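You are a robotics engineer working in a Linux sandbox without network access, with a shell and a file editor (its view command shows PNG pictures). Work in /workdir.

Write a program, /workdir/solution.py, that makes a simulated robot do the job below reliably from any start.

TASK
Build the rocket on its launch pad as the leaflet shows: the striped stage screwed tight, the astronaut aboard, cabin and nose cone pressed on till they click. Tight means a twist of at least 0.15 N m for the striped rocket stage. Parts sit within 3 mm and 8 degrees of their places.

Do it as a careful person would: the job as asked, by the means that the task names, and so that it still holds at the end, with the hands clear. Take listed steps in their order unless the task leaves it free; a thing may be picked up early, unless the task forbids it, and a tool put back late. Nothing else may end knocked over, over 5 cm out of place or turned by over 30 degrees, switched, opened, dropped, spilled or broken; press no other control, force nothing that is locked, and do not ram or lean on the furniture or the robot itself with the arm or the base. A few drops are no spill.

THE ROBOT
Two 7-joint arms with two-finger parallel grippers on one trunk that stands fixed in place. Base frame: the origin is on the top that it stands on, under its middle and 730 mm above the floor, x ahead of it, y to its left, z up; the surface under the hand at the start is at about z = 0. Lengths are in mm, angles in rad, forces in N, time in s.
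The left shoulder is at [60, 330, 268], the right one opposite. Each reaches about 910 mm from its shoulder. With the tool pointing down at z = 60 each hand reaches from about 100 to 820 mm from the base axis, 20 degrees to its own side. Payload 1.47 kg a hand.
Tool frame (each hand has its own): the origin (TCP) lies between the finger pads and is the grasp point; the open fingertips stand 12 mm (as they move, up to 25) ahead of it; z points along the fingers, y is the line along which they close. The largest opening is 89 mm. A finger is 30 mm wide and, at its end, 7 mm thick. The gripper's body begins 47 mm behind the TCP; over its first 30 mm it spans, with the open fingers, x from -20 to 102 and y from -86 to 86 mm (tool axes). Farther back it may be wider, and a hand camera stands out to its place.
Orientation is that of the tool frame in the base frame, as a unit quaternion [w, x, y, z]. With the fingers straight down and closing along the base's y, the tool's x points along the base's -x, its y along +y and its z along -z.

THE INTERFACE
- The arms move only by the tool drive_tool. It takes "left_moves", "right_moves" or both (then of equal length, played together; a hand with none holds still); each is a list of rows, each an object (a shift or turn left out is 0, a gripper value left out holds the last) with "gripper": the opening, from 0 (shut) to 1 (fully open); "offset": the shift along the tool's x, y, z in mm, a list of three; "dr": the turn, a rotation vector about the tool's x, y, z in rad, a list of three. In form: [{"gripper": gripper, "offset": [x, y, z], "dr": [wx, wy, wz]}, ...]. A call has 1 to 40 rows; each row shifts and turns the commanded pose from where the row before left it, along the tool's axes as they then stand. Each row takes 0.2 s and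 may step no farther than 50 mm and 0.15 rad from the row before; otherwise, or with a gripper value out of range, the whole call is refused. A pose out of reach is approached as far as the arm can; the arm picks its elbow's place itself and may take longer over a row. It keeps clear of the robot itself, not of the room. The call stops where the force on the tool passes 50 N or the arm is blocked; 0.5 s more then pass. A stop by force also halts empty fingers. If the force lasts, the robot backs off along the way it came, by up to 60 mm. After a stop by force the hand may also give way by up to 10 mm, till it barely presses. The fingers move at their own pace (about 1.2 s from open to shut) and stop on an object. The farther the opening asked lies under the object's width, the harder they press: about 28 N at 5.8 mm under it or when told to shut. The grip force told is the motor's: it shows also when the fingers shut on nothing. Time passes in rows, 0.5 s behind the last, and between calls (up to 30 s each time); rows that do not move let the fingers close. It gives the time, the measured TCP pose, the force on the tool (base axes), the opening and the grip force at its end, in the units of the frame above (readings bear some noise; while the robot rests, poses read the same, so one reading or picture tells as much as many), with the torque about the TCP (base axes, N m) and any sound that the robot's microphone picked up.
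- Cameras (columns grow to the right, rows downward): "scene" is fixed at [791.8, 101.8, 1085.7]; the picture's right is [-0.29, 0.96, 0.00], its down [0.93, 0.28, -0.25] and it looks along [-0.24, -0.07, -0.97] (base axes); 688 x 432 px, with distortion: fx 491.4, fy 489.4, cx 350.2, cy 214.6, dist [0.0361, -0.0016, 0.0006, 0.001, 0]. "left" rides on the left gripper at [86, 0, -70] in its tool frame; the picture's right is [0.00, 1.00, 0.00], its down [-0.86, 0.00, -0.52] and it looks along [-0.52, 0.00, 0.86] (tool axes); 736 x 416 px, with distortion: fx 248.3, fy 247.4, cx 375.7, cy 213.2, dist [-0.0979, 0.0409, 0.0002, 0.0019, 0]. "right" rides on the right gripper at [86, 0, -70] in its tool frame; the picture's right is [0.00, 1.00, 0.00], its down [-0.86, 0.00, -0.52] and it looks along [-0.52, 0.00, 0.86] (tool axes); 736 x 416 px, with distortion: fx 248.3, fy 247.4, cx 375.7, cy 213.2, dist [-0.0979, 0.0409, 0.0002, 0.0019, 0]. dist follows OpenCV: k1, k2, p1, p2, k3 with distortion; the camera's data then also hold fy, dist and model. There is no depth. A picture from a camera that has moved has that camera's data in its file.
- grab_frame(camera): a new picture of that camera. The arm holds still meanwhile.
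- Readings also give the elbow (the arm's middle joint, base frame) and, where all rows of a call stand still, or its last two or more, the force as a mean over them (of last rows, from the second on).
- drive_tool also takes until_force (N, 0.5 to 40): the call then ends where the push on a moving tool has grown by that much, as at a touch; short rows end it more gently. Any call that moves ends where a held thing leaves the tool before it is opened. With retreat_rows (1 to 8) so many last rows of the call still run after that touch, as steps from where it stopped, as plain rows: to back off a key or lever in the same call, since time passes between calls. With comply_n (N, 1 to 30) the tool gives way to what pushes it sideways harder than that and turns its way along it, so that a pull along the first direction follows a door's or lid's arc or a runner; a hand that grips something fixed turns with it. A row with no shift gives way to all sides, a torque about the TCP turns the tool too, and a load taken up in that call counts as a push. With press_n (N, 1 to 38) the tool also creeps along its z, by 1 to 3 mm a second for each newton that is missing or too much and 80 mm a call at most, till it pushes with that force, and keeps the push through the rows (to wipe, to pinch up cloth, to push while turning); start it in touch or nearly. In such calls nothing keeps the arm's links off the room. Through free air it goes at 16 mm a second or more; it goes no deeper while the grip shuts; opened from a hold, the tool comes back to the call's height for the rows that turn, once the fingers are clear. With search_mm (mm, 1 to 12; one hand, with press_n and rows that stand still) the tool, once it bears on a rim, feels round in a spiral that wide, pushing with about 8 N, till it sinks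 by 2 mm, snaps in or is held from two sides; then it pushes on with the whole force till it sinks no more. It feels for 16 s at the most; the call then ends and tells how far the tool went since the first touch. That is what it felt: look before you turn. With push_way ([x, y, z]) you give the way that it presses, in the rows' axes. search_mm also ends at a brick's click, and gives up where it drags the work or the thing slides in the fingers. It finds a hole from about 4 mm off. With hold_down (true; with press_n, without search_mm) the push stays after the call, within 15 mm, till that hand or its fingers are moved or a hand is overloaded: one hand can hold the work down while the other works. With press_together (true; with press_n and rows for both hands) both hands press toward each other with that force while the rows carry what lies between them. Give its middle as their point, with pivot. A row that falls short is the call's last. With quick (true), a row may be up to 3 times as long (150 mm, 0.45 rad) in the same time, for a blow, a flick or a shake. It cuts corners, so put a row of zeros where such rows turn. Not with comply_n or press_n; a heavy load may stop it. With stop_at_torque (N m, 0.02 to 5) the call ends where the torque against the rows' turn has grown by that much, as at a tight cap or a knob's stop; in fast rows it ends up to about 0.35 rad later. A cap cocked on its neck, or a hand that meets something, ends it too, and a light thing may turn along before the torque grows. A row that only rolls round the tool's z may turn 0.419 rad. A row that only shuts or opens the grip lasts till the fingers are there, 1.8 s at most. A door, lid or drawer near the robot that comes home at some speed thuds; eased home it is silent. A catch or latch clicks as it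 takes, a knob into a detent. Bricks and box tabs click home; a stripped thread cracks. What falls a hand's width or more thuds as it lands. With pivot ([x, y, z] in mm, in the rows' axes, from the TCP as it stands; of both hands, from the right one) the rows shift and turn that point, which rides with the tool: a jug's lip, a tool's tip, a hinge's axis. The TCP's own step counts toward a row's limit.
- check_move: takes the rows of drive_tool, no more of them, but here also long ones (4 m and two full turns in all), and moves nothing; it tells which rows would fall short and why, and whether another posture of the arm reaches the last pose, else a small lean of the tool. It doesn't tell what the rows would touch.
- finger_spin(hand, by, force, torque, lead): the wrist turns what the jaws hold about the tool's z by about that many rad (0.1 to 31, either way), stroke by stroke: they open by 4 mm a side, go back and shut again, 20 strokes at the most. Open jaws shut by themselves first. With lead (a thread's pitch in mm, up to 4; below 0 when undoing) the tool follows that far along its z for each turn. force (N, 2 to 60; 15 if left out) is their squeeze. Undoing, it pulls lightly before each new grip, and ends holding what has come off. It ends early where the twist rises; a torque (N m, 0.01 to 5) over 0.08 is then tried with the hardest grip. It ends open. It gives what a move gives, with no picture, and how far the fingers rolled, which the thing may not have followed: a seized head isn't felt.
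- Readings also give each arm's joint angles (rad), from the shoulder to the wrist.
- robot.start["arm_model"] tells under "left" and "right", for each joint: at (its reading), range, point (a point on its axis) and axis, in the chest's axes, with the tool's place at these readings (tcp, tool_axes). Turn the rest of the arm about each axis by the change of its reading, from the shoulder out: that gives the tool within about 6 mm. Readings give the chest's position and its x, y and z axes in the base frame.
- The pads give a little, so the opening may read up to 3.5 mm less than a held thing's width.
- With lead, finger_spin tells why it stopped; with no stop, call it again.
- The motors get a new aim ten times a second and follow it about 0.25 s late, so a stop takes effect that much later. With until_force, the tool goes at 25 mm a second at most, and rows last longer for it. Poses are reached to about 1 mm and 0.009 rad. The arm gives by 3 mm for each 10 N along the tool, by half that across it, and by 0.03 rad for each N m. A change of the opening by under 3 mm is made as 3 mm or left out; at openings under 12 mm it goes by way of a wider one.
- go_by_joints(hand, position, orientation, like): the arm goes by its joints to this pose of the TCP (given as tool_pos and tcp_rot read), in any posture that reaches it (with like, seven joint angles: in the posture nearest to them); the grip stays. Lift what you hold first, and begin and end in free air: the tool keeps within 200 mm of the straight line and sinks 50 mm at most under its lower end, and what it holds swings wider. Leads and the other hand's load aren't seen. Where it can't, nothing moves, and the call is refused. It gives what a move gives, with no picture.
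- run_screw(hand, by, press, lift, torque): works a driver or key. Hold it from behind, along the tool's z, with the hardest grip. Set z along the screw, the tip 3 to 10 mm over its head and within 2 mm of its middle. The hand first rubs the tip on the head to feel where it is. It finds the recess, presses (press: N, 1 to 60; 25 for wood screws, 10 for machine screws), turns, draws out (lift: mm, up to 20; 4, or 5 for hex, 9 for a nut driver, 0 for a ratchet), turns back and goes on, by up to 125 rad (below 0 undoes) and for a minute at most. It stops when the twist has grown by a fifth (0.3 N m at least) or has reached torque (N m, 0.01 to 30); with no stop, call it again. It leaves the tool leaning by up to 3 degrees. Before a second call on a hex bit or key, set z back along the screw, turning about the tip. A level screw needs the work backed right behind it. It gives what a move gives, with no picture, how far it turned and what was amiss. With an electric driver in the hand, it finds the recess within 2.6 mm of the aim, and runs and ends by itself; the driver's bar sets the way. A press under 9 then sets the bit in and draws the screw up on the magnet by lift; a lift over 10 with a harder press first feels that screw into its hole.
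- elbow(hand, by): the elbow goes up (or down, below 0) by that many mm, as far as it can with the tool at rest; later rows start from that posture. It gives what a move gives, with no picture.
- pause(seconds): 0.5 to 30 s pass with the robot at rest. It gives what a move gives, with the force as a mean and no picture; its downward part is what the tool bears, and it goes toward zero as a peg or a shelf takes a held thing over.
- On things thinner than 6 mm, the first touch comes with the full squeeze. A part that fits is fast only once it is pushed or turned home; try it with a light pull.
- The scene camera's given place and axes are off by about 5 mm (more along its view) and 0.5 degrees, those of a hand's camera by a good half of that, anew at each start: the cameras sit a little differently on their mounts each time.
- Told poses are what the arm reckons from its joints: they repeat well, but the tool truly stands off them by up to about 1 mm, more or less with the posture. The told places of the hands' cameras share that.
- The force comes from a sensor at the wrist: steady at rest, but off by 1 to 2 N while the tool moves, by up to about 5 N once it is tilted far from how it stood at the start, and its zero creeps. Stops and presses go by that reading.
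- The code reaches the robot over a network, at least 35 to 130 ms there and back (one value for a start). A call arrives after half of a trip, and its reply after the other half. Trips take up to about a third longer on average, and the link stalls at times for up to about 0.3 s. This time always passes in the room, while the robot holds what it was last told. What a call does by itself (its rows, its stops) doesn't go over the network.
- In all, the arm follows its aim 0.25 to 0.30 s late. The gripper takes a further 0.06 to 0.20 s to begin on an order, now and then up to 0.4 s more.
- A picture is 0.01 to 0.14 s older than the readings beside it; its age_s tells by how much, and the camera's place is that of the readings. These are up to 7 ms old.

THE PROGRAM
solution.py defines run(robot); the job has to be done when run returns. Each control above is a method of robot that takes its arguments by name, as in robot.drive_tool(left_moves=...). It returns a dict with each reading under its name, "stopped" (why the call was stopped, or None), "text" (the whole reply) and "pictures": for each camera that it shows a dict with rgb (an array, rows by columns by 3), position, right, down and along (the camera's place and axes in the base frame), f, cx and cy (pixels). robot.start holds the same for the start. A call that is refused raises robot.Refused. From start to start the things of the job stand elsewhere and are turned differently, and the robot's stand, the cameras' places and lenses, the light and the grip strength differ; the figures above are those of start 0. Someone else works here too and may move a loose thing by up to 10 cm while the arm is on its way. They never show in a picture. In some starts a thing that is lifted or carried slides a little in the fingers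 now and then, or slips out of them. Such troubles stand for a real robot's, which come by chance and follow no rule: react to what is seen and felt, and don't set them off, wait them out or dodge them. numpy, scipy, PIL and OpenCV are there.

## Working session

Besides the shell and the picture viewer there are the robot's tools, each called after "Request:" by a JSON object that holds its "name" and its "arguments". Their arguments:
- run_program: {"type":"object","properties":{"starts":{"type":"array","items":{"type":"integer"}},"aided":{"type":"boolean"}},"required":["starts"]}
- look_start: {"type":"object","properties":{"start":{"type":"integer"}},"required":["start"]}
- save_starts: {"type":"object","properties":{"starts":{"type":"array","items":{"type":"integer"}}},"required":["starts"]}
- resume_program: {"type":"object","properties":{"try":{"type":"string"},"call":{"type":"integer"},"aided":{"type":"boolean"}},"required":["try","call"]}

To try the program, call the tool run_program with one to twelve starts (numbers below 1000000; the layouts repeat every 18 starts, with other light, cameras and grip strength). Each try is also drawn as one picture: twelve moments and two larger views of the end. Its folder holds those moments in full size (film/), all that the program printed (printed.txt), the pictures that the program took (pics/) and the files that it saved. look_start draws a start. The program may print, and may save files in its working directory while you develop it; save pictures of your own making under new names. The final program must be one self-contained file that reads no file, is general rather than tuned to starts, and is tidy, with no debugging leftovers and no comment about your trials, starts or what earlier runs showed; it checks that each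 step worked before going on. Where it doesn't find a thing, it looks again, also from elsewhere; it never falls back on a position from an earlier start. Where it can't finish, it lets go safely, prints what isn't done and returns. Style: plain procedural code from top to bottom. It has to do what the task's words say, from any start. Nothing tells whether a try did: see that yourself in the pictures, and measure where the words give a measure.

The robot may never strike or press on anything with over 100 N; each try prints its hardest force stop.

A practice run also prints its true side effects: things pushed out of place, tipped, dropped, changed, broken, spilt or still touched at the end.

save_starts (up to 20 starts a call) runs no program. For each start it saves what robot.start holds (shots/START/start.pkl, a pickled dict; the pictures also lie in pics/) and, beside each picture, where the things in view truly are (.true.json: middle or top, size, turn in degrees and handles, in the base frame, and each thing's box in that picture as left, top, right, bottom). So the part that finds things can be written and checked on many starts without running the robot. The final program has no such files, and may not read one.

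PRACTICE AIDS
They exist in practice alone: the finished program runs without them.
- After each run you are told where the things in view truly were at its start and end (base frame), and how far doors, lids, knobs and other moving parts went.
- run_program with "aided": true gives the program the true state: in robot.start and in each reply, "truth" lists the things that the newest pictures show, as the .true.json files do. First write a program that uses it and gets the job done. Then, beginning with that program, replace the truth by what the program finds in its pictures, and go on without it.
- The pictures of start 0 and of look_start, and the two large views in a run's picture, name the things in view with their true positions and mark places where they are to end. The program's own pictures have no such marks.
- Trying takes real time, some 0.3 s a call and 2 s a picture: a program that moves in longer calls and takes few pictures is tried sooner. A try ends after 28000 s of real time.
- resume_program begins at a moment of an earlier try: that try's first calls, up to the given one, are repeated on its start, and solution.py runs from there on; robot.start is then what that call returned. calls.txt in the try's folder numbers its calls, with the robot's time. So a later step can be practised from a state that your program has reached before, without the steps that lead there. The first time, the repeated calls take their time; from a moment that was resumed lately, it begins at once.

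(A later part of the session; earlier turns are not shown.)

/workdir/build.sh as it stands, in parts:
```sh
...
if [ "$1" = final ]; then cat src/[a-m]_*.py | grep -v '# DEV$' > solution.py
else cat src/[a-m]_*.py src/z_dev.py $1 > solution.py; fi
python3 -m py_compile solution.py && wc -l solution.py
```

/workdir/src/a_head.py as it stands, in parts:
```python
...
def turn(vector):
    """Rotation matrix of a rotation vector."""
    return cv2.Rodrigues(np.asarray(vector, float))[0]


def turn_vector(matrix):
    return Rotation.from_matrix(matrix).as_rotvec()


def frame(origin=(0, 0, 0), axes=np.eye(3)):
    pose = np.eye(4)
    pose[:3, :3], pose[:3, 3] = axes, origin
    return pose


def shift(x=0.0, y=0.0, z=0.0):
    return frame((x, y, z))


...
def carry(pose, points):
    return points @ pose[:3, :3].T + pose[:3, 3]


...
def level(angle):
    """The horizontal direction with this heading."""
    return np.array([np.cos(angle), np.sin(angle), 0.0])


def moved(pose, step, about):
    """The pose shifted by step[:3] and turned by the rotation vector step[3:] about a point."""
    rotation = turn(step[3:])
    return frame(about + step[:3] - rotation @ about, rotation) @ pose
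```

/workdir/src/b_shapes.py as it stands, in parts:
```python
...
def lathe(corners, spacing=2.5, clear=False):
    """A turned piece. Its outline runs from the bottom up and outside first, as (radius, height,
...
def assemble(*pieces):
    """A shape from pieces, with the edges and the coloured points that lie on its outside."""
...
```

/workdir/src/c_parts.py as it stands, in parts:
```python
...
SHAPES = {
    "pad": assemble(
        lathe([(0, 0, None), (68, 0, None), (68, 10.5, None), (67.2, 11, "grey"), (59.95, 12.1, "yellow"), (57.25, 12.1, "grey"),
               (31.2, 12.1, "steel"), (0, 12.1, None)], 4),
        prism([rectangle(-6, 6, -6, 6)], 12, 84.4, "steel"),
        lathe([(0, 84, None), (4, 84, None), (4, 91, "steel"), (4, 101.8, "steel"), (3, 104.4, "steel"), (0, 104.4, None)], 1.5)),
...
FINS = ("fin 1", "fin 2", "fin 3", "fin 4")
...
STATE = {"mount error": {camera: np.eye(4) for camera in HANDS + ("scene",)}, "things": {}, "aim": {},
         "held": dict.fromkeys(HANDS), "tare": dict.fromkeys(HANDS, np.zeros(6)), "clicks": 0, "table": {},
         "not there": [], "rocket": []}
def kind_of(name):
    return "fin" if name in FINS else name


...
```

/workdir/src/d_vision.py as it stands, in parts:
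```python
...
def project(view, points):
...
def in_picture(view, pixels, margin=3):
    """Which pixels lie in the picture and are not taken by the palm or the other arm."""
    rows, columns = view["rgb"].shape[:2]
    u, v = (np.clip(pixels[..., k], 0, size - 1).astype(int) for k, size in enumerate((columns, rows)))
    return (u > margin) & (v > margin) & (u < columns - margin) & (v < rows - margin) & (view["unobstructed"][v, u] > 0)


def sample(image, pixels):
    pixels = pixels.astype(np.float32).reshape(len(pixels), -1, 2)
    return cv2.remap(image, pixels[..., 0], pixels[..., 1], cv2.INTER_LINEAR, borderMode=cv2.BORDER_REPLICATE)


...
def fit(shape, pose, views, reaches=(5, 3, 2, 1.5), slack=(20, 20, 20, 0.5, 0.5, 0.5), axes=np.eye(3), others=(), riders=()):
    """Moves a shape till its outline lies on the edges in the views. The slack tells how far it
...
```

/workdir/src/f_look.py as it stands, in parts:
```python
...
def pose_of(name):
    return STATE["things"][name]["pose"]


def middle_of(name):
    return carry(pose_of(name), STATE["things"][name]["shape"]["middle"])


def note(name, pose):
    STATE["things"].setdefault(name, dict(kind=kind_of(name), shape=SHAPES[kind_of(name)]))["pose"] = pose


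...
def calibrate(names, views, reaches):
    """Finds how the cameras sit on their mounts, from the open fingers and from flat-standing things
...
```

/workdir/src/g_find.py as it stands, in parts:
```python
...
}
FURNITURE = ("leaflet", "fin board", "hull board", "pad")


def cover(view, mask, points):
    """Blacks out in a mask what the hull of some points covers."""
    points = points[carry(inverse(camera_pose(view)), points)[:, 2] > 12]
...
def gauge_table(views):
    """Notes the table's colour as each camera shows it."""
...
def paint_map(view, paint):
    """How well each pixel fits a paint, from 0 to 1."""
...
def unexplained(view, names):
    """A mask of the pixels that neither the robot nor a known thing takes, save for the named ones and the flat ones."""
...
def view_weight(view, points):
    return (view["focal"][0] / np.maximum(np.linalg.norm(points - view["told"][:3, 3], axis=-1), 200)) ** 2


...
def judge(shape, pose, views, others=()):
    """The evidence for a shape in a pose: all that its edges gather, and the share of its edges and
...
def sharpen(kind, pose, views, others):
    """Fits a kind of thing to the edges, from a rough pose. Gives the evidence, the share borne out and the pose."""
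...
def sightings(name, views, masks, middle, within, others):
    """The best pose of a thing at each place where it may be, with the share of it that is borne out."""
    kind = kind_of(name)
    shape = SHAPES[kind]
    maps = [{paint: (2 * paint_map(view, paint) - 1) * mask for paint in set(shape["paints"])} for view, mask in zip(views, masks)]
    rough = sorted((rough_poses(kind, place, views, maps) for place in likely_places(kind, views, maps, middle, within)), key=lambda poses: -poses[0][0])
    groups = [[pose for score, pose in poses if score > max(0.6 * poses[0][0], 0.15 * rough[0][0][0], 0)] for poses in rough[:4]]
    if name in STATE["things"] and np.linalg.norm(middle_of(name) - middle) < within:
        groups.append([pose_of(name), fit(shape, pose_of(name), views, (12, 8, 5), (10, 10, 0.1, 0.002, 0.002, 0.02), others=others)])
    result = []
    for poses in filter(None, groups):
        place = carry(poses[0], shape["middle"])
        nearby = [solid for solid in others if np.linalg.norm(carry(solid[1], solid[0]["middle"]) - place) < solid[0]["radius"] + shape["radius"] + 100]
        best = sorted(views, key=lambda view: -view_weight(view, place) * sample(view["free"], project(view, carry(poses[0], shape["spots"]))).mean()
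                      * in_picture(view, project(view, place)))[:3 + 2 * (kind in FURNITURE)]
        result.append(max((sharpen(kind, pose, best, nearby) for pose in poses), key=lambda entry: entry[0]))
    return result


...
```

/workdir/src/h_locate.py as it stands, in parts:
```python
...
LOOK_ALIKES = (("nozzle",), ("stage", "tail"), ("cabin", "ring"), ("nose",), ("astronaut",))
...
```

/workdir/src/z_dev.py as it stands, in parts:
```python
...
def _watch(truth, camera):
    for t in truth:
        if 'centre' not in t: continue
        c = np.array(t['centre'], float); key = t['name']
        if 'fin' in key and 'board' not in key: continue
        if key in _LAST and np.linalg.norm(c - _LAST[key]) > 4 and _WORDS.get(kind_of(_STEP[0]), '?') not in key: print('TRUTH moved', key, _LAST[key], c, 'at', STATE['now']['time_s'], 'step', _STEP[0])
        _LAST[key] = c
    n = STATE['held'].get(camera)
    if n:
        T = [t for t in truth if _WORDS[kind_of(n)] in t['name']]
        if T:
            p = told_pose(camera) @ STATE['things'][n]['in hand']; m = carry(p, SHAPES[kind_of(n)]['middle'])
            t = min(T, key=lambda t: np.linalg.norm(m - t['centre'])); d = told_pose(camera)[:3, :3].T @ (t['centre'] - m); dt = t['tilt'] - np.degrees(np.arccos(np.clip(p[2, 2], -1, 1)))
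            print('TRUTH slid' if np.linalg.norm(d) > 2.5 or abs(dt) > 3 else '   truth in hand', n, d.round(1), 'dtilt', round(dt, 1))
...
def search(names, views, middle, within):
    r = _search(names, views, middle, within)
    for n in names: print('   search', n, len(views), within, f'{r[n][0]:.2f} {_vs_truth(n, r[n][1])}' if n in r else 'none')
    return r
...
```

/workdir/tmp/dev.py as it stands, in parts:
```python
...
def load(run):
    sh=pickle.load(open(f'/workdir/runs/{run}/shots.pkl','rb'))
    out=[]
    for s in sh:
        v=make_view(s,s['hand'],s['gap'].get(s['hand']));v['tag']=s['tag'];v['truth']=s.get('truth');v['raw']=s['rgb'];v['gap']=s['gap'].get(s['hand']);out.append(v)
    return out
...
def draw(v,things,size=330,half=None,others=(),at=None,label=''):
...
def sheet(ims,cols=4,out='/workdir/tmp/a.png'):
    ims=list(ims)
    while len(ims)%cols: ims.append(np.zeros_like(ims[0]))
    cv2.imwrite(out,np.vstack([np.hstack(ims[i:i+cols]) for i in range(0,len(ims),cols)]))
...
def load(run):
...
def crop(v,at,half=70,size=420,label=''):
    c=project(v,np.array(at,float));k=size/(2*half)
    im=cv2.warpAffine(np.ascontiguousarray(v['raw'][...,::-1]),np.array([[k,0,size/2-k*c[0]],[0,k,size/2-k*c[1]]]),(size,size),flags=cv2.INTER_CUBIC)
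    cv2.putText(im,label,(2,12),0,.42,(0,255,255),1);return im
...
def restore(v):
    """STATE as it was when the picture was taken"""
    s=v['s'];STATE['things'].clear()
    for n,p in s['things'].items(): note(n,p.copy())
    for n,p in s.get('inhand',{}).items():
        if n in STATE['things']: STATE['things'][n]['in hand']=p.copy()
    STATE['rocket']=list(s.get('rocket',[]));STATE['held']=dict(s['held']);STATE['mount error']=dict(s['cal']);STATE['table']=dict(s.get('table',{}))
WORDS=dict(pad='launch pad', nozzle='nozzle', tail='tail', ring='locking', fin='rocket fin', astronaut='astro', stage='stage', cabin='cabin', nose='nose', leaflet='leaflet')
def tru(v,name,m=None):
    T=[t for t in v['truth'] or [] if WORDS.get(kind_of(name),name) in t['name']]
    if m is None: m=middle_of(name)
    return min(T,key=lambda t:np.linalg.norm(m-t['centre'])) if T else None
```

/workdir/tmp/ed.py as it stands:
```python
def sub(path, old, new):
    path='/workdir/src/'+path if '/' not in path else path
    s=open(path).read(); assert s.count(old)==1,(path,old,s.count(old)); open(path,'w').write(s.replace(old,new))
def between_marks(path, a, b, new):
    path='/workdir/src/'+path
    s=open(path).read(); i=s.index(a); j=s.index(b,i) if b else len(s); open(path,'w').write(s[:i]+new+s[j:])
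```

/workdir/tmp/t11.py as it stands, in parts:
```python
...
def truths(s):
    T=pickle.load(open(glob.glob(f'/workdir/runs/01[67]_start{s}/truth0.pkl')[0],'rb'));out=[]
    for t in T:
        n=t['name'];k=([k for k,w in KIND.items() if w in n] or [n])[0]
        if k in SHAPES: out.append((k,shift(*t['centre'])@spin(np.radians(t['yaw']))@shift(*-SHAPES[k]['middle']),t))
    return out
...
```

View /workdir/tmp/a.png

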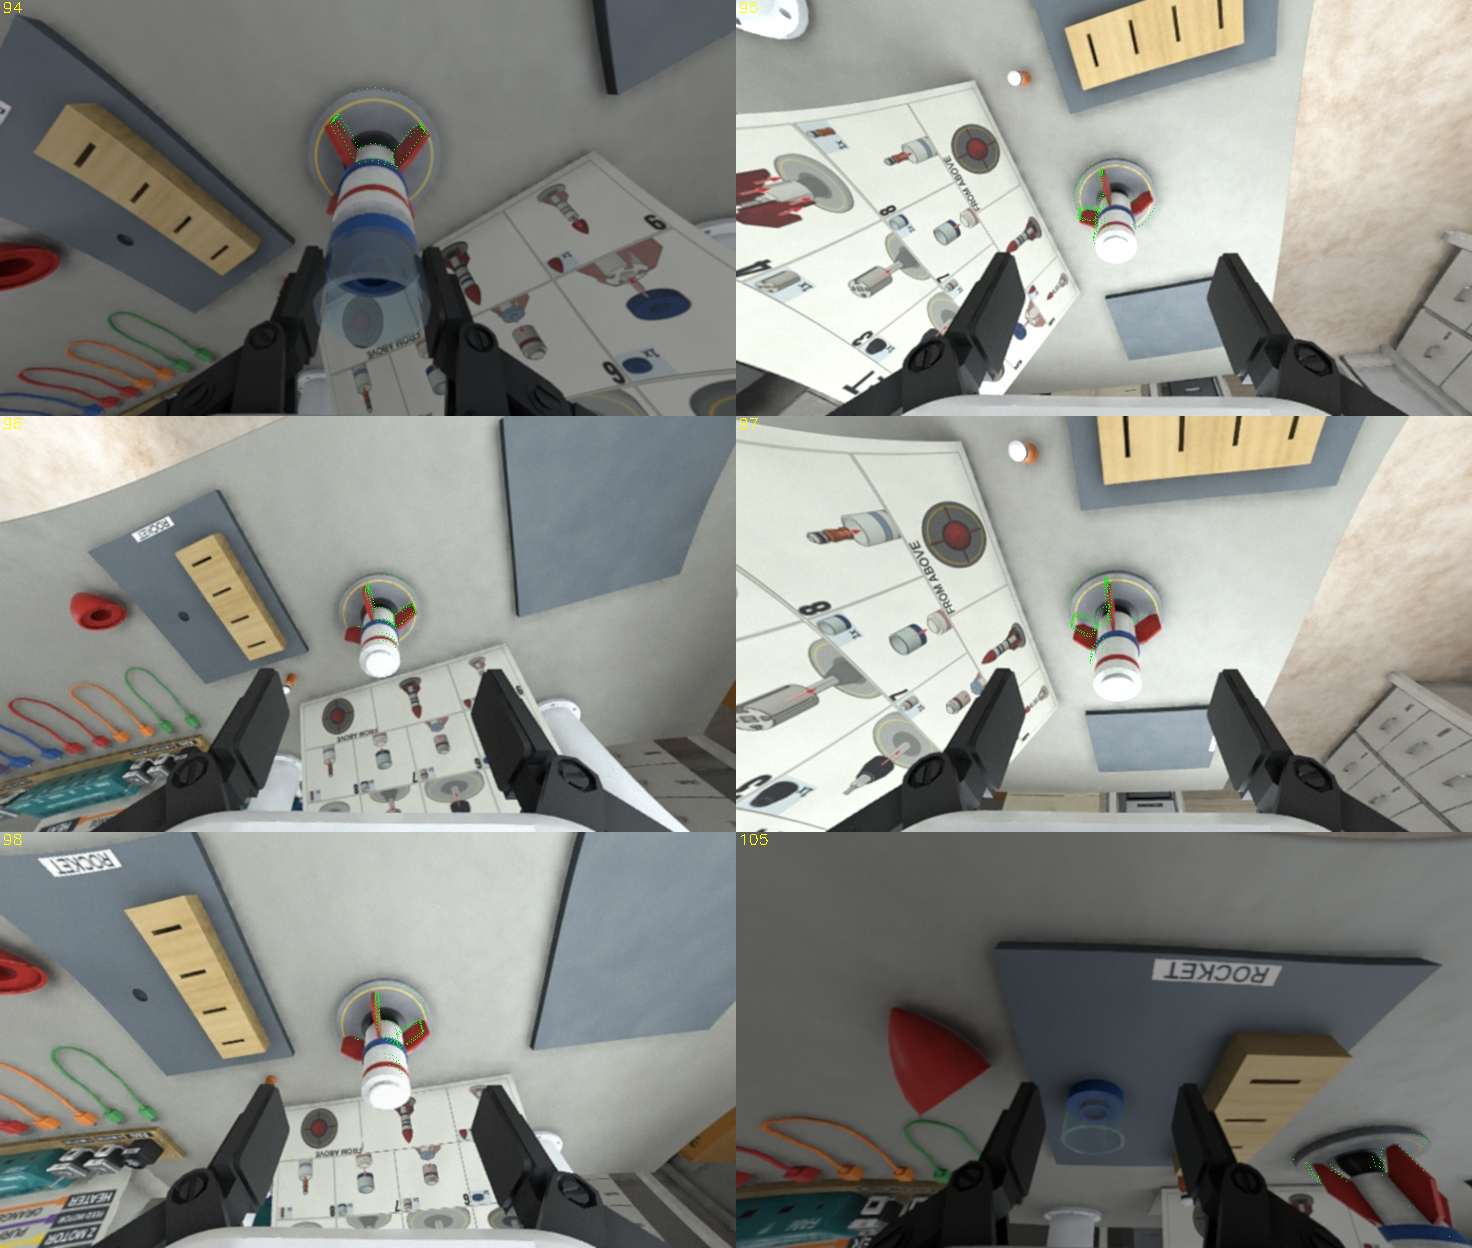

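```bash
cd /workdir && cat > tmp/t26.py <<'E'
exec(open('/workdir/tmp/dev.py').read())
sh=load('020_start22')
for i in (89,90,94,95):
    v=sh[i];restore(v)
    print(i,STATE['rocket'])
    for n in STATE['things']:
        t=tru(v,n) if kind_of(n) in WORDS else None
        print('  ',n,middle_of(n).round(1),np.degrees(np.arccos(pose_of(n)[2,2])).round(), t and t['centre'])
E
python3 tmp/t26.py; grep -v "lead plug" runs/020_start22/log.txt | sed -n 1,40p | cut -c1-200
```

```text
89 ['nozzle', 'tail', 'fin 1', 'fin 2', 'fin 3', 'fin 4', 'ring', 'stage']
   stand [ 36.4   0.  450. ] 0.0 None
   leaflet [183.4 -37.  130. ] 0.0 [187.0, -38.0, 133.0]
   fin board [518.9 232.3  16.7] 0.0 None
   hull board [ 492.4 -378.     6.3] 0.0 None
   pad [418.5 -40.1  51.6] 14.0 [419.0, -41.0, 52.0]
   fin 1 [414.9  -4.5  48.4] 14.0 [415.0, -5.0, 49.0]
   fin 2 [383.2 -42.7  48.6] 14.0 [383.0, -44.0, 49.0]
   fin 3 [454.3 -37.5  48.4] 14.0 [454.0, -36.0, 49.0]
   fin 4 [422.6 -75.7  48.5] 14.0 [423.0, -76.0, 49.0]
   nozzle [418.8 -40.   24.2] 14.0 [419.0, -41.0, 24.0]
   stage [418.4 -40.1 115.9] 14.0 [419.0, -41.0, 118.0]
   tail [418.7 -40.2  57.2] 14.0 [419.0, -40.0, 58.0]
   cabin [541.9   5.   19. ] 1.0 [541.0, 5.0, 20.0]
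   ring [418.5 -40.1  83.4] 14.0 [420.0, -40.0, 85.0]
   nose [580.8 419.5  18.8] 114.0 [580.0, 418.0, 20.0]
   astronaut [334.8 164.5  25.5] 1.0 [335.0, 164.0, 23.0]
90 ['nozzle', 'tail', 'fin 1', 'fin 2', 'fin 3', 'fin 4', 'ring', 'stage']
   stand [ 36.4   0.  450. ] 0.0 None
   leaflet [183.4 -37.  130. ] 0.0 [187.0, -38.0, 133.0]
   fin board [518.9 232.3  16.7] 0.0 None
   hull board [ 492.4 -378.     6.3] 0.0 None
   pad [417.3 -39.4  48.7] 24.0 [419.0, -41.0, 52.0]
   fin 1 [413.   -4.1  45.8] 24.0 [415.0, -5.0, 49.0]
   fin 2 [382.6 -40.3  46.2] 24.0 [383.0, -44.0, 49.0]
   fin 3 [452.5 -38.4  45.5] 24.0 [454.0, -36.0, 49.0]
   fin 4 [422.1 -74.6  45.8] 24.0 [423.0, -76.0, 49.0]
   nozzle [417.8 -39.3  22.9] 24.0 [419.0, -41.0, 24.0]
   stage [416.7 -39.4 109.4] 24.0 [419.0, -41.0, 118.0]
   tail [417.5 -39.5  54. ] 24.0 [419.0, -40.0, 58.0]
   cabin [541.9   5.   19. ] 1.0 [541.0, 5.0, 20.0]
   ring [417.  -39.4  78.7] 24.0 [420.0, -40.0, 85.0]
   nose [580.8 419.5  18.8] 114.0 [580.0, 418.0, 20.0]
   astronaut [334.8 164.5  25.5] 1.0 [335.0, 164.0, 23.0]
94 ['nozzle', 'tail', 'fin 1', 'fin 2', 'fin 3', 'fin 4', 'ring', 'stage']
   stand [ 36.4   0.  450. ] 0.0 None
   leaflet [183.4 -37.  130. ] 0.0 [187.0, -38.0, 133.0]
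   fin board [518.9 232.3  16.7] 0.0 None
   hull board [ 492.4 -378.     6.3] 0.0 None
   pad [417.3 -39.4  48.7] 24.0 [419.0, -41.0, 52.0]
   fin 1 [413.   -4.1  45.8] 24.0 [415.0, -5.0, 49.0]
   fin 2 [382.6 -40.3  46.2] 24.0 [383.0, -44.0, 49.0]
   fin 3 [452.5 -38.4  45.5] 24.0 [454.0, -36.0, 49.0]
   fin 4 [422.1 -74.6  45.8] 24.0 [423.0, -76.0, 49.0]
   nozzle [417.8 -39.3  22.9] 24.0 [419.0, -41.0, 24.0]
   stage [416.7 -39.4 109.4] 24.0 [419.0, -41.0, 118.0]
   tail [417.5 -39.5  54. ] 24.0 [419.0, -40.0, 58.0]
   cabin [416.8 -39.4 170.3] nan [417.0, -40.0, 169.0]
   ring [417.  -39.4  78.7] 24.0 [420.0, -40.0, 85.0]
   nose [580.8 419.5  18.8] 114.0 [580.0, 418.0, 20.0]
   astronaut [334.8 164.5  25.5] 1.0 [335.0, 164.0, 23.0]
95 ['nozzle', 'tail', 'fin 1', 'fin 2', 'fin 3', 'fin 4', 'ring', 'stage']
   stand [ 36.4   0.  450. ] 0.0 None
   leaflet [183.4 -37.  130. ] 0.0 [187.0, -38.0, 133.0]
   fin board [518.9 232.3  16.7] 0.0 None
   hull board [ 492.4 -378.     6.3] 0.0 None
   pad [417.3 -39.4  48.7] 24.0 [419.0, -41.0, 52.0]
   fin 1 [413.   -4.1  45.8] 24.0 [415.0, -5.0, 49.0]
   fin 2 [382.6 -40.3  46.2] 24.0 [383.0, -44.0, 49.0]
   fin 3 [452.5 -38.4  45.5] 24.0 [454.0, -36.0, 49.0]
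   fin 4 [422.1 -74.6  45.8] 24.0 [423.0, -76.0, 49.0]
   nozzle [417.8 -39.3  22.9] 24.0 [419.0, -41.0, 24.0]
   stage [416.7 -39.4 109.4] 24.0 [419.0, -41.0, 118.0]
   tail [417.5 -39.5  54. ] 24.0 [419.0, -40.0, 58.0]
   cabin [399.8 428.8 364.1] nan [401.0, 429.0, 364.0]
   ring [417.  -39.4  78.7] 24.0 [420.0, -40.0, 85.0]
   nose [580.8 419.5  18.8] 114.0 [580.0, 418.0, 20.0]
   astronaut [334.8 164.5  25.5] 1.0 [335.0, 164.0, 23.0]
   search leaflet 7 680 0.37 at [183.4 -37.  130. ] tilt 0
   search fin board 7 680 0.36 at [519.5 231.7  16.7] tilt 0
   search hull board 7 680 0.31 at [ 491.6 -380.9    5.9] tilt 0 | truth off [ 0.6 -1.9 -0.1] tilt 0 dyaw -0.6
   search pad 7 680 0.26 at [419.  -41.4  51.4] tilt 0 | truth off [-2.  -0.4 -0.6] tilt 0 dyaw 8.8
   search nozzle 9 680 0.59 at [ 388.3 -249.5   19.4] tilt 31 | truth off [ 0.3  0.5 -0.6] tilt 27 dyaw -0.0
   search stage 9 680 0.47 at [ 535.3 -196.1   28.8] tilt 1 | truth off [ 0.3  0.9 -0.2] tilt 0 dyaw 0.0
   search tail 9 680 0.56 at [ 541.3 -354.2   34.9] tilt 0 | truth off [0.3 0.8 0.9] tilt 0 dyaw 0.6
   search cabin 9 680 0.27 at [541.9   5.   19. ] tilt 1 | truth off [ 0.9  0.  -1. ] tilt 0 dyaw -0.0
   search ring 9 680 0.65 at [ 634.2 -100.4    4.9] tilt 1 | truth off [ 0.2  1.6 -0.1] tilt 0 dyaw -0.0
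   search nose 9 680 0.50 at [580.8 419.5  18.8] tilt 114 | truth off [ 0.8  1.5 -1.2] tilt 115 dyaw -0.0
   search astronaut 9 680 0.36 at [334.8 164.5  25.5] tilt 1 | truth off [-0.2  0.5  2.5] tilt 0 dyaw -0.0
   search pad 10 140 0.51 at [420.3 -40.2  52.9] tilt 0 | truth off [-0.7  0.8  0.9] tilt 0 dyaw 0.7
   pad at [420.3 -40.2  52.5] tilt 0 | truth off [-0.7  0.8  0.5] tilt 0 dyaw 0.7 {'left': [1.2, -0.9, 1.8, -0.2, 2.7, -6.5], 'right': [-1.1, 2.5, 1.3, -5.9, -6.6, -2.0], 'scene': [0.6, -0.5, 9.6, -2.
== 0 make_room pad time 92.9 call 46 real 113 shots 19
== 1 put_on nozzle time 94.0 call 47 real 114 shots 19
   search nozzle 2 130 0.62 at [ 387.7 -249.6   20.1] tilt 27 | truth off [-0.3  0.4  0.1] tilt 27 dyaw 0.0
   seat check [  23.3  -216.15   -2.83] deg [-25.54  -9.07  -4.91]
   mounting cost right 4.763721544241076
   last look, share 0.62 [-0.18  0.06 -0.06] deg [ 0.43  0.1  -2.89]
   gripped nozzle 42.2 26.7
   truth in hand nozzle [-0.6  0.3  0.6] dtilt 0.6
   in hand, share 0.60 slid 3.6 [-0.64  0.07 -1.34] deg [ 0.29 -0.33 -0.03]
   truth in hand nozzle [-1.2  0.2 -0. ] dtilt 0.0
   in hand, share 0.72 slid 3.3 [-0.69  0.11 -1.1 ] deg [ 0.36 -0.21  0.  ]
   pad moved [-0.07 -0.13  0.02] deg [-0.   -0.   -0.07]
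   guide pad [-0. -0.  0.] deg [-0.   -0.   -0.01]
   left 25.9 [-0.01  0.09] [ 0.2   0.4   0.1  -0.08  0.03  0.01]
   seated share 0.46
   seat check [-0.55 -0.18 -1.1 ] deg [ 0.09  0.27 -0.35]
== 2 put_on tail time 131.3 call 72 real 157 shots 25
   search stage 2 130 none
   search tail 2 130 0.49 at [ 540.8 -354.5   34.5] tilt 0 | truth off [-0.2  0.5  0.5] tilt 0 dyaw 0.2
   seat check [-327.8   -74.78  -24.01] deg [  0.04   0.02 -30.9 ]
   mounting cost right 0.05014997822848048
   last look, share 0.59 [-0.14  0.01  0.04] deg [-0.   -0.    0.24]
   gripped tail 47.5 26.5
   truth in hand tail [ 0.6  0.6 -0. ] dtilt -0.2
   in hand, share 0.25 slid 2.4 [-0.65 -0.03 -0.44] deg [-0.02  0.28 -0.27]
   truth in hand tail [0.8 0.6 1.1] dtilt 0.0
   in hand, share 0.07 slid 0.4 [ 0.15 -0.04 -0.28] deg [0.02 0.22 0.03]/workdir/tmp/t26.py:8: RuntimeWarning: invalid value encountered in arccos
  print('  ',n,middle_of(n).round(1),np.degrees(np.arccos(pose_of(n)[2,2])).round(), t and t['centre'])
```

```bash
cd /workdir && python3 - <<'E'
exec(open('tmp/ed.py').read())
sub('f_look.py','''    STATE["things"].setdefault(name, dict(kind=kind_of(name), shape=SHAPES[kind_of(name)]))["pose"] = pose
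''','''    thing = STATE["things"].setdefault(name, dict(kind=kind_of(name), shape=SHAPES[kind_of(name)]))
    thing["pose"] = frame(pose[:3, 3], turn(turn_vector(pose[:3, :3])))
''')
sub('z_dev.py',"if 'fin' in key and 'board' not in key: continue","if 'fin' in key and 'board' not in key or [u['name'] for u in truth].count(key) > 1 or 'plug' in key: continue")
E
cat > tmp/t26.py <<'E'
exec(open('/workdir/tmp/dev.py').read())
sh=load('020_start23')
ims=[]
for i in (74,75,76,77):
    v=sh[i];restore(v)
    t=tru(v,'cabin',np.array([392,143,20]))
    if i==74:
        for n in STATE['things']: print('  ',n,middle_of(n).round(1),np.degrees(np.arccos(pose_of(n)[2,2])).round())
    pose=shift(t['centre'][0],t['centre'][1],0)
    pose=fit(SHAPES['cabin'],pose,[sh[74],sh[75]],(5,3,2),(5,5,2,.001,.001,.01))
    print(i,t,pose[:3,3],judge(SHAPES['cabin'],pose,[v]))
    ims.append(draw(v,[(SHAPES['cabin'],pose)],330,70,label=str(i)))
    for p in ('blue','glass'):
        w=dict(v,raw=(np.repeat(paint_map(v,p)[...,None],3,2)*255).astype(np.uint8))
        ims.append(crop(w,carry(pose,SHAPES['cabin']['middle']),70,330,p))
    w=dict(v,raw=(np.repeat(unexplained(v,['cabin'])[...,None],3,2)*255).astype(np.uint8))
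    ims.append(crop(w,carry(pose,SHAPES['cabin']['middle']),70,330,'mask'))
sheet(ims,4)
E
python3 tmp/t26.py
```

```text
   stand [ 36.4   0.  450. ] 0.0
   leaflet [184.2 -32.8 130. ] 0.0
   fin board [475.8 297.4  16.7] 0.0
   hull board [ 504.4 -332.7    6.7] 0.0
   pad [469.7 -36.9  52.7] 0.0
   fin 1 [458.1  -2.9  49.4] 0.0
   fin 2 [436.  -48.7  49.6] 0.0
   fin 3 [503.9 -25.1  49.3] 0.0
   fin 4 [481.7 -70.8  49.5] 0.0
   nozzle [469.8 -37.   24.5] 0.0
   stage [470.2 -36.8 119. ] 0.0
   tail [470.  -36.9  58.5] 0.0
   cabin [391.2 142.4  22.8] 93.0
   ring [470.  -36.9  85.4] 0.0
   nose [494.8  76.2  20.2] 114.0
   astronaut [658.  213.3  25.9] 0.0
74 {'name': 'rocket cabin', 'centre': [392.0, 143.0, 20.0], 'size': [48.0, 48.0, 40.0], 'yaw': -132.0, 'tilt': 0, 'foot_top_z': [0.0, 40.0]} [392.76 143.47   0.83] (np.float64(45.04953897804696), np.float64(0.1860236911122575))
75 {'name': 'rocket cabin', 'centre': [392.0, 143.0, 20.0], 'size': [48.0, 48.0, 40.0], 'yaw': -132.0, 'tilt': 0, 'foot_top_z': [0.0, 40.0]} [392.76 143.47   0.83] (np.float64(78.95839487208129), np.float64(0.33320686603845223))
76 {'name': 'rocket cabin', 'centre': [392.0, 143.0, 20.0], 'size': [48.0, 48.0, 40.0], 'yaw': -132.0, 'tilt': 0, 'foot_top_z': [0.0, 40.0]} [392.76 143.47   0.83] (np.float64(49.54929389675289), np.float64(0.2133443070399696))
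77 {'name': 'rocket cabin', 'centre': [392.0, 143.0, 20.0], 'size': [48.0, 48.0, 40.0], 'yaw': -132.0, 'tilt': 0, 'foot_top_z': [0.0, 40.0]} [392.76 143.47   0.83] (np.float64(60.89171185094194), np.float64(0.2893610776289919))
```

View /workdir/tmp/a.png

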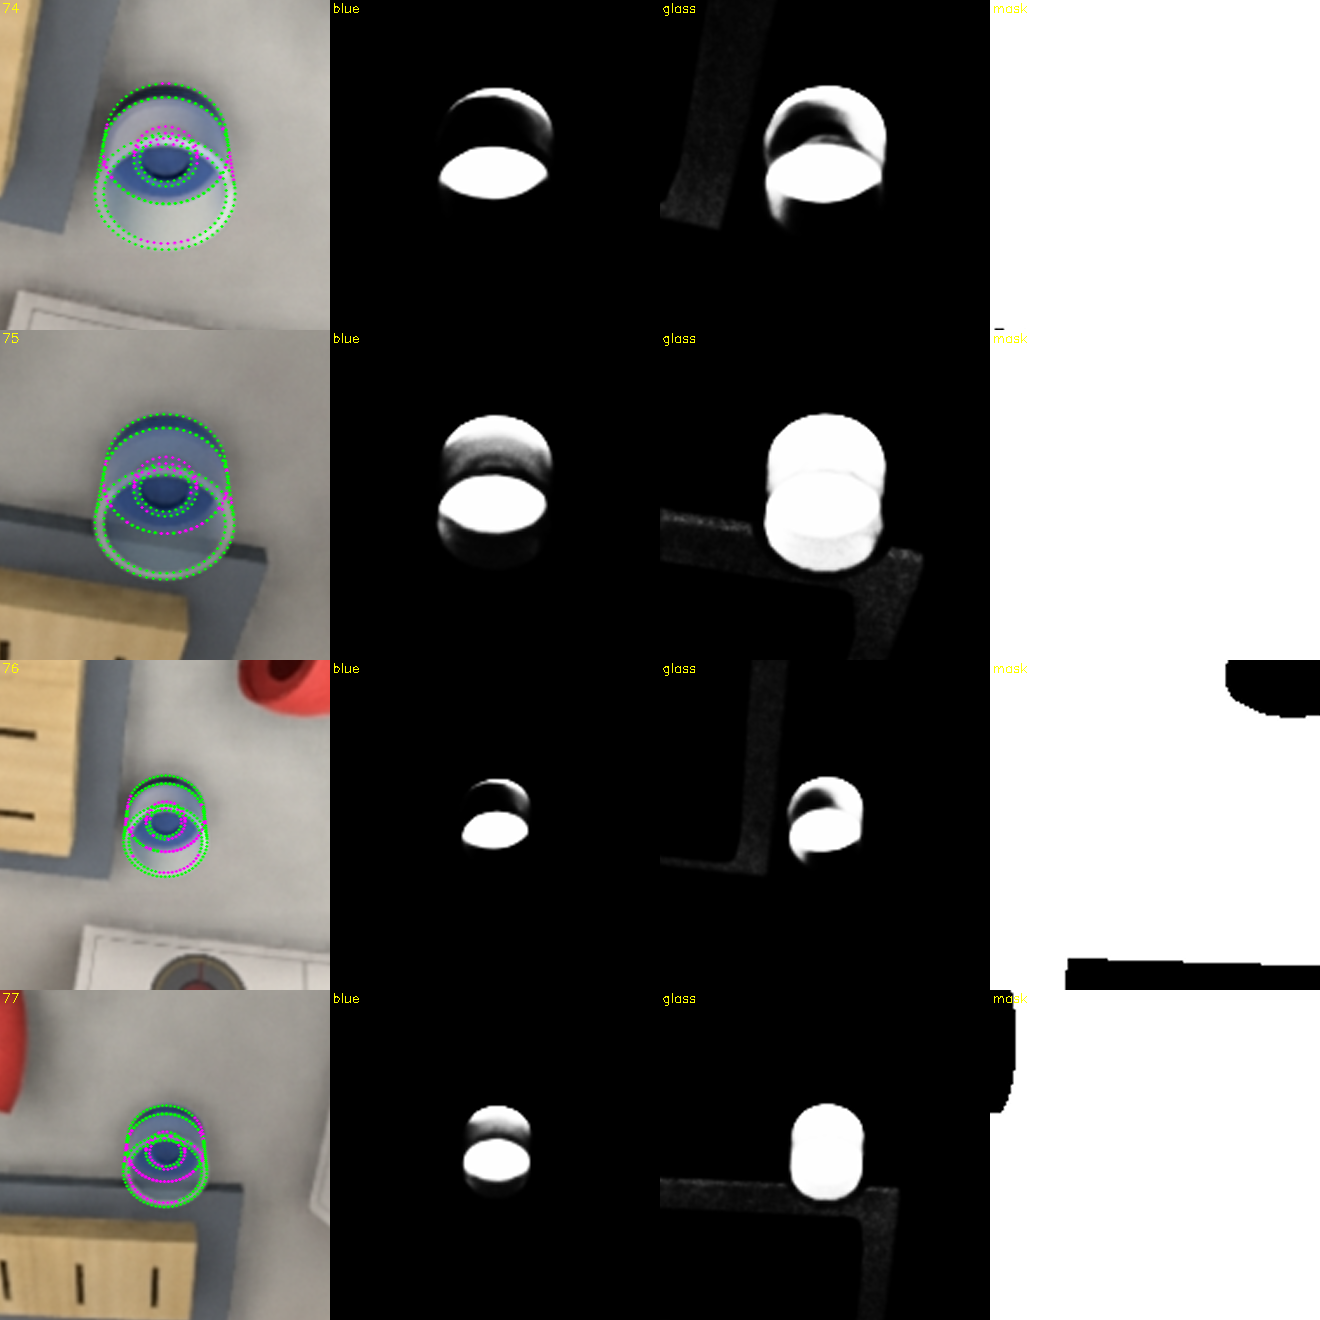

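```bash
cd /workdir && cat tmp/all15.sh; cat tmp/t15.py
```

```text
cd /workdir; export OMP_NUM_THREADS=1
python3 tmp/t15.py 18 19 20 21 22 23 24 25 26 > tmp/o1.txt 2>&1 & python3 tmp/t15.py 27 28 29 30 31 32 33 34 35 > tmp/o2.txt 2>&1; wait; cat tmp/o1.txt tmp/o2.txt
src=open('/workdir/tmp/t11.py').read();exec(src[:src.index("if __name__")])
import os
DEBUG=bool(os.environ.get('D'))
def add(name,pose): STATE['things'][name]=dict(kind=kind_of(name),shape=SHAPES[kind_of(name)],pose=pose)
for s in map(int,sys.argv[1:]):
    STATE['things'].clear();sh=load(f'01[67]_start{s}');T=truths(s);gauge_table(sh);line=[];t0=time.time();add('stand',np.eye(4))
    for names in (('leaflet',),('fin board','hull board'),('pad',),None,('nozzle',),('stage','tail'),('cabin','ring'),('nose',),('astronaut',)):
        if names is None:
            calibrate([n for n in FURNITURE[1:] if n in STATE['things']],sh,(8,5,3,2,1.5))
            if DEBUG: print({k:np.r_[v[:3,3],turn_vector(v[:3,:3])*1000] for k,v in STATE['mount error'].items()})
            for k,n in enumerate(FINS): add(n,pose_of('fin board')@shift(-84.6,-65+50*k,13))
            continue
        found=search(names,sh,np.array([420.,0,0]),680)
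        for name in names:
            tr=[t for t in T if t[0]==name][0]
            if DEBUG: print('   true',name,tr[2]['centre'],tr[2]['tilt'])
            if name not in found: line.append(f'{name}: NONE!!');continue
            q,p=found[name];add(name,p);S=SHAPES[name]
            d=np.linalg.norm((carry(p,S['middle'])-tr[2]['centre'])[:2])
            tilt=np.degrees(np.arccos(p[2,2]))-tr[2]['tilt']
            yaw=np.degrees(wrap(heading(p[:3,0])-np.radians(tr[2]['yaw']),LOOKS[name][1] or 1e-9)) if name in FURNITURE else tilt
            line.append(f"{name[:4]} {q:.2f} {d:.0f}/{yaw:.0f}"+('!!' if d>12 else '?' if abs(yaw)>20 else ''))
    print(s,' | '.join(line),f'{time.time()-t0:.0f}s',flush=True)
```

```bash
cd /workdir && cat > tmp/t27.py <<'E'
# cached survey states; usage: t27.py names starts...
src=open('/workdir/tmp/t11.py').read();exec(src[:src.index("if __name__")])
import os
names=sys.argv[1].split(',')
if os.environ.get('P'): exec(open(os.environ['P']).read())
for s in map(int,sys.argv[2:]):
    STATE['things'].clear();sh=load(f'01[67]_start{s}');T=truths(s);line=[];t0=time.time()
    f=f'/workdir/tmp/cache_{s}.pkl'
    if not os.path.exists(f):
        gauge_table(sh);note('stand',np.eye(4))
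        for ns in (('leaflet',),('fin board','hull board'),('pad',),None,('nozzle',),('stage','tail'),('cabin','ring'),('nose',),('astronaut',)):
            if ns is None:
                calibrate([n for n in FURNITURE[1:] if n in STATE['things']],sh,(8,5,3,2,1.5))
                for k,n in enumerate(FINS): note(n,pose_of('fin board')@shift(-84.6,-65+50*k,13))
                continue
            for n,(q,p) in search(ns,sh,np.array([420.,0,0]),680).items(): note(n,p)
        pickle.dump(({n:t['pose'] for n,t in STATE['things'].items()},STATE['mount error'],STATE['table']),open(f,'wb'))
    poses,STATE['mount error'],STATE['table']=pickle.load(open(f,'rb'));STATE['things'].clear()
    order=list(itertools.chain(*LOOK_ALIKES))
    for n,p in poses.items():
        if n not in order or order.index(n)<min(order.index(m) for m in names): note(n,p)
    found=search(names,sh,np.array([420.,0,0]),680)
    for name in names:
        tr=[t for t in T if t[0]==name][0]
        if name not in found: line.append(f'{name}: NONE!!');continue
        q,p=found[name];S=SHAPES[name]
        d=np.linalg.norm((carry(p,S['middle'])-tr[2]['centre'])[:2]);tilt=np.degrees(np.arccos(p[2,2]))-tr[2]['tilt']
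        line.append(f"{name[:4]} {q:.2f} {d:.0f}/{tilt:.0f} (t{tr[2]['tilt']} z{tr[2]['centre'][2]:.0f})"+('!!' if d>12 else '?' if abs(tilt)>15 else ''))
    print(s,' | '.join(line),f'{time.time()-t0:.0f}s',flush=True)
E
cat > tmp/all27.sh <<'E'
cd /workdir; export OMP_NUM_THREADS=1
python3 tmp/t27.py $1 18 19 20 21 22 23 24 25 26 > tmp/o1.txt 2>&1 & python3 tmp/t27.py $1 27 28 29 30 31 32 33 34 35 > tmp/o2.txt 2>&1; wait; paste tmp/o1.txt tmp/o2.txt
E
time bash tmp/all27.sh cabin,ring
```

```text
18 cabi 0.34 2/0 (t0 z20) | ring 0.53 1/5 (t0 z17) 15s	27 cabi 0.23 4/10 (t0 z20) | ring 0.64 2/4 (t0 z5) 14s
19 cabi 0.41 1/2 (t0 z32) | ring 0.64 0/2 (t0 z17) 13s	28 cabi 0.31 2/6 (t0 z20) | ring 0.61 1/0 (t17 z12) 16s
20 cabi 0.51 1/2 (t0 z32) | ring 0.65 1/1 (t17 z12) 13s	29 cabi 0.41 2/2 (t0 z32) | ring 0.55 3/1 (t0 z17) 18s
21 cabi 0.21 7/-4 (t18 z26) | ring 0.63 0/3 (t0 z5) 14s	30 cabi 0.22 4/-3 (t17 z26) | ring 0.62 0/2 (t0 z17) 15s
22 cabi 0.24 3/6 (t0 z20) | ring 0.62 2/2 (t0 z5) 15s	31 cabi 0.24 7/-16 (t21 z27)? | ring 0.67 3/1 (t0 z17) 17s
23 cabi 0.16 1/91 (t0 z20)? | ring 0.46 1/4 (t0 z17) 17s	32 cabi 0.32 2/-1 (t19 z26) | ring 0.56 3/1 (t0 z17) 15s
24 cabi 0.26 6/-6 (t16 z26) | ring 0.66 0/1 (t0 z17) 15s	33 cabi 0.14 8/3 (t24 z28) | ring 0.59 2/1 (t20 z14) 15s
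25 cabi 0.32 1/2 (t0 z32) | ring 0.40 1/4 (t19 z13) 16s	34 cabi 0.29 4/8 (t0 z20) | ring 0.49 4/3 (t0 z5) 15s
26 cabi 0.26 1/9 (t0 z32) | ring 0.60 1/1 (t28 z16) 16s	35 cabi 0.23 2/3 (t23 z27) | ring 0.65 1/1 (t0 z17) 13s
real	2m18.906s
user	4m31.438s
sys	0m1.320s
```

```bash
cd /workdir && cat > tmp/p1.py <<'E'
SHAPES['cabin']=assemble(
        lathe([(0, 7, None), (17.3, 7, None), (17.3, 0, "blue"), (24, 0, "blue"), (24, 11.8, "glass"), (11.9, 11.8, "glass"), (11.9, 16.7, "blue"), (9.7, 16.7, "blue"),
               (9.7, 11.8, "blue"), (0, 11.8, None)]),
        lathe([(21, 11.8, None), (24, 11.8, "clear"), (24, 40, "clear"), (21, 40, None)], clear=True))
S=SHAPES['cabin'];k=S['paints']!='clear'
for key in ('spots','normals','paints'): S[key]=S[key][k]
print({p:(S['paints']==p).sum() for p in set(S['paints'])})
E
P=tmp/p1.py bash tmp/all27.sh cabin,ring
```

```text
{np.str_('blue'): np.int64(111), np.str_('glass'): np.int64(44)}	{np.str_('glass'): np.int64(44), np.str_('blue'): np.int64(111)}
18 cabi 0.46 2/1 (t0 z20) | ring 0.53 1/5 (t0 z17) 2s	27 cabi 0.29 0/4 (t0 z20) | ring 0.64 2/4 (t0 z5) 2s
19 cabi 0.45 1/4 (t0 z32) | ring 0.64 0/2 (t0 z17) 2s	28 cabi 0.39 1/1 (t0 z20) | ring 0.61 1/0 (t17 z12) 1s
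20 cabi 0.53 1/5 (t0 z32) | ring 0.65 1/1 (t17 z12) 2s	29 cabi 0.43 3/1 (t0 z32) | ring 0.55 3/1 (t0 z17) 2s
21 cabi 0.37 4/-10 (t18 z26) | ring 0.63 0/3 (t0 z5) 2s	30 cabi 0.38 2/2 (t17 z26) | ring 0.62 0/2 (t0 z17) 1s
22 cabi 0.40 1/7 (t0 z20) | ring 0.62 2/2 (t0 z5) 2s	31 cabi 0.24 8/-11 (t21 z27) | ring 0.67 3/1 (t0 z17) 2s
23 cabi 0.26 5/17 (t0 z20)? | ring 0.46 1/4 (t0 z17) 2s	32 cabi 0.41 2/-6 (t19 z26) | ring 0.56 3/1 (t0 z17) 2s
24 cabi 0.41 0/-0 (t16 z26) | ring 0.66 0/1 (t0 z17) 2s	33 cabi 0.13 16/-11 (t24 z28)!! | ring 0.59 2/1 (t20 z14) 2s
25 cabi 0.26 10/30 (t0 z32)? | ring 0.40 1/4 (t19 z13) 2s	34 cabi 0.36 2/4 (t0 z20) | ring 0.49 4/3 (t0 z5) 2s
26 cabi 0.45 1/3 (t0 z32) | ring 0.60 1/1 (t28 z16) 2s	35 cabi 0.13 22/-3 (t23 z27)!! | ring 0.65 1/1 (t0 z17) 2s
```

```bash
cd /workdir && python3 - <<'E'
exec(open('tmp/ed.py').read())
sub('g_find.py','''        result.append(max((sharpen(kind, pose, best, nearby) for pose in poses), key=lambda entry: entry[0]))
    return result
''','''        entry = max((sharpen(kind, pose, best, nearby) for pose in poses), key=lambda entry: entry[0])
        for step in SHAKES[:len(SHAKES) * (kind not in FURNITURE)]:
            if 0.06 < entry[1] < 0.45:
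                entry = max(entry, sharpen(kind, moved(entry[2], step, carry(entry[2], shape["middle"])), best, nearby), key=lambda entry: entry[0])
        result.append(entry)
    return result
''')
sub('g_find.py','''FURNITURE = ("leaflet", "fin board", "hull board", "pad")
''','''FURNITURE = ("leaflet", "fin board", "hull board", "pad")

# Steps (shift and turn) that shake a doubtful fit out of a wrong match: each tips a part about its foot.
SHAKES = [size * np.r_[15 * level(angle), level(angle + np.pi / 2)] for size in (0.35, 0.2) for angle in np.arange(6) * np.pi / 3 + size * 3]
''')
E
bash tmp/all27.sh cabin,ring; P=tmp/p1.py bash tmp/all27.sh cabin,ring
```

```text
18 cabi 0.34 2/0 (t0 z20) | ring 0.53 1/5 (t0 z17) 4s	27 cabi 0.29 604/18 (t0 z20)!! | ring 0.64 2/4 (t0 z5) 3s
19 cabi 0.41 1/2 (t0 z32) | ring 0.64 0/2 (t0 z17) 3s	28 cabi 0.33 1/2 (t0 z20) | ring 0.61 1/0 (t17 z12) 3s
20 cabi 0.51 1/2 (t0 z32) | ring 0.65 1/1 (t17 z12) 3s	29 cabi 0.41 3/2 (t0 z32) | ring 0.55 3/1 (t0 z17) 4s
21 cabi 0.38 1/2 (t18 z26) | ring 0.63 0/3 (t0 z5) 4s	30 cabi 0.30 1/2 (t17 z26) | ring 0.62 0/2 (t0 z17) 3s
22 cabi 0.29 0/3 (t0 z20) | ring 0.62 2/2 (t0 z5) 3s	31 cabi 0.33 1/1 (t21 z27) | ring 0.67 3/1 (t0 z17) 4s
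23 cabi 0.27 531/22 (t0 z20)!! | ring 0.48 1/2 (t0 z17) 3s	32 cabi 0.33 1/2 (t19 z26) | ring 0.56 3/1 (t0 z17) 3s
24 cabi 0.35 0/1 (t16 z26) | ring 0.66 0/1 (t0 z17) 4s	33 cabi 0.16 4/3 (t24 z28) | ring 0.59 2/1 (t20 z14) 3s
25 cabi 0.38 3/6 (t0 z32) | ring 0.40 1/1 (t19 z13) 4s	34 cabi 0.28 4/5 (t0 z20) | ring 0.49 4/3 (t0 z5) 3s
26 cabi 0.31 2/0 (t0 z32) | ring 0.60 1/1 (t28 z16) 4s	35 cabi 0.24 2/2 (t23 z27) | ring 0.65 1/1 (t0 z17) 3s
{np.str_('glass'): np.int64(44), np.str_('blue'): np.int64(111)}	{np.str_('glass'): np.int64(44), np.str_('blue'): np.int64(111)}
18 cabi 0.46 2/1 (t0 z20) | ring 0.53 1/5 (t0 z17) 3s	27 cabi 0.30 3/6 (t0 z20) | ring 0.64 2/4 (t0 z5) 4s
19 cabi 0.45 1/4 (t0 z32) | ring 0.64 0/2 (t0 z17) 3s	28 cabi 0.39 1/1 (t0 z20) | ring 0.61 1/0 (t17 z12) 3s
20 cabi 0.53 1/5 (t0 z32) | ring 0.65 1/1 (t17 z12) 3s	29 cabi 0.43 3/1 (t0 z32) | ring 0.55 3/1 (t0 z17) 4s
21 cabi 0.47 1/-1 (t18 z26) | ring 0.63 0/3 (t0 z5) 4s	30 cabi 0.38 1/2 (t17 z26) | ring 0.62 0/2 (t0 z17) 3s
22 cabi 0.40 2/10 (t0 z20) | ring 0.62 2/2 (t0 z5) 3s	31 cabi 0.38 1/2 (t21 z27) | ring 0.67 3/1 (t0 z17) 4s
23 cabi 0.29 1/3 (t0 z20) | ring 0.46 1/4 (t0 z17) 4s	32 cabi 0.43 1/2 (t19 z26) | ring 0.56 3/1 (t0 z17) 3s
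24 cabi 0.42 0/1 (t16 z26) | ring 0.66 0/1 (t0 z17) 4s	33 cabi 0.14 10/-20 (t24 z28)? | ring 0.59 2/1 (t20 z14) 3s
25 cabi 0.42 4/6 (t0 z32) | ring 0.40 1/1 (t19 z13) 5s	34 cabi 0.36 2/4 (t0 z20) | ring 0.49 4/3 (t0 z5) 4s
26 cabi 0.45 1/3 (t0 z32) | ring 0.60 1/1 (t28 z16) 3s	35 cabi 0.15 8/-14 (t23 z27) | ring 0.65 1/1 (t0 z17) 3s
```

```bash
cd /workdir && cat > tmp/t28.py <<'E'
src=open('/workdir/tmp/t11.py').read();exec(src[:src.index("if __name__")])
exec(open('tmp/p1.py').read())
ims=[]
for s in (33,35,23,27):
    STATE['things'].clear();sh=load(f'01[67]_start{s}');T=truths(s)
    poses,STATE['mount error'],STATE['table']=pickle.load(open(f'/workdir/tmp/cache_{s}.pkl','rb'))
    for n,p in poses.items():
        if n not in ('cabin','ring','nose','astronaut'): note(n,p)
    tr=[t for t in T if t[0]=='cabin'][0][2];c=np.array(tr['centre'])
    q,p=search(('cabin','ring'),sh,np.array([420.,0,0]),680)['cabin']
    best=sorted(sh,key=lambda v:-view_weight(v,c)*sample(v['free'],project(v,c[None])).mean()*in_picture(v,project(v,c)))[:3]
    for v in best:
        ims.append(draw(v,[(SHAPES['cabin'],p)],240,40,label=f'{s} {q:.2f}',at=c))
        w=dict(v,raw=(np.stack([paint_map(v,'blue'),paint_map(v,'glass'),unexplained(v,['cabin','ring'])*.5],2)*255).astype(np.uint8))
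        ims.append(crop(w,c,40,240))
sheet(ims,6)
E
python3 tmp/t28.py
```

```text
{np.str_('glass'): np.int64(44), np.str_('blue'): np.int64(111)}
```

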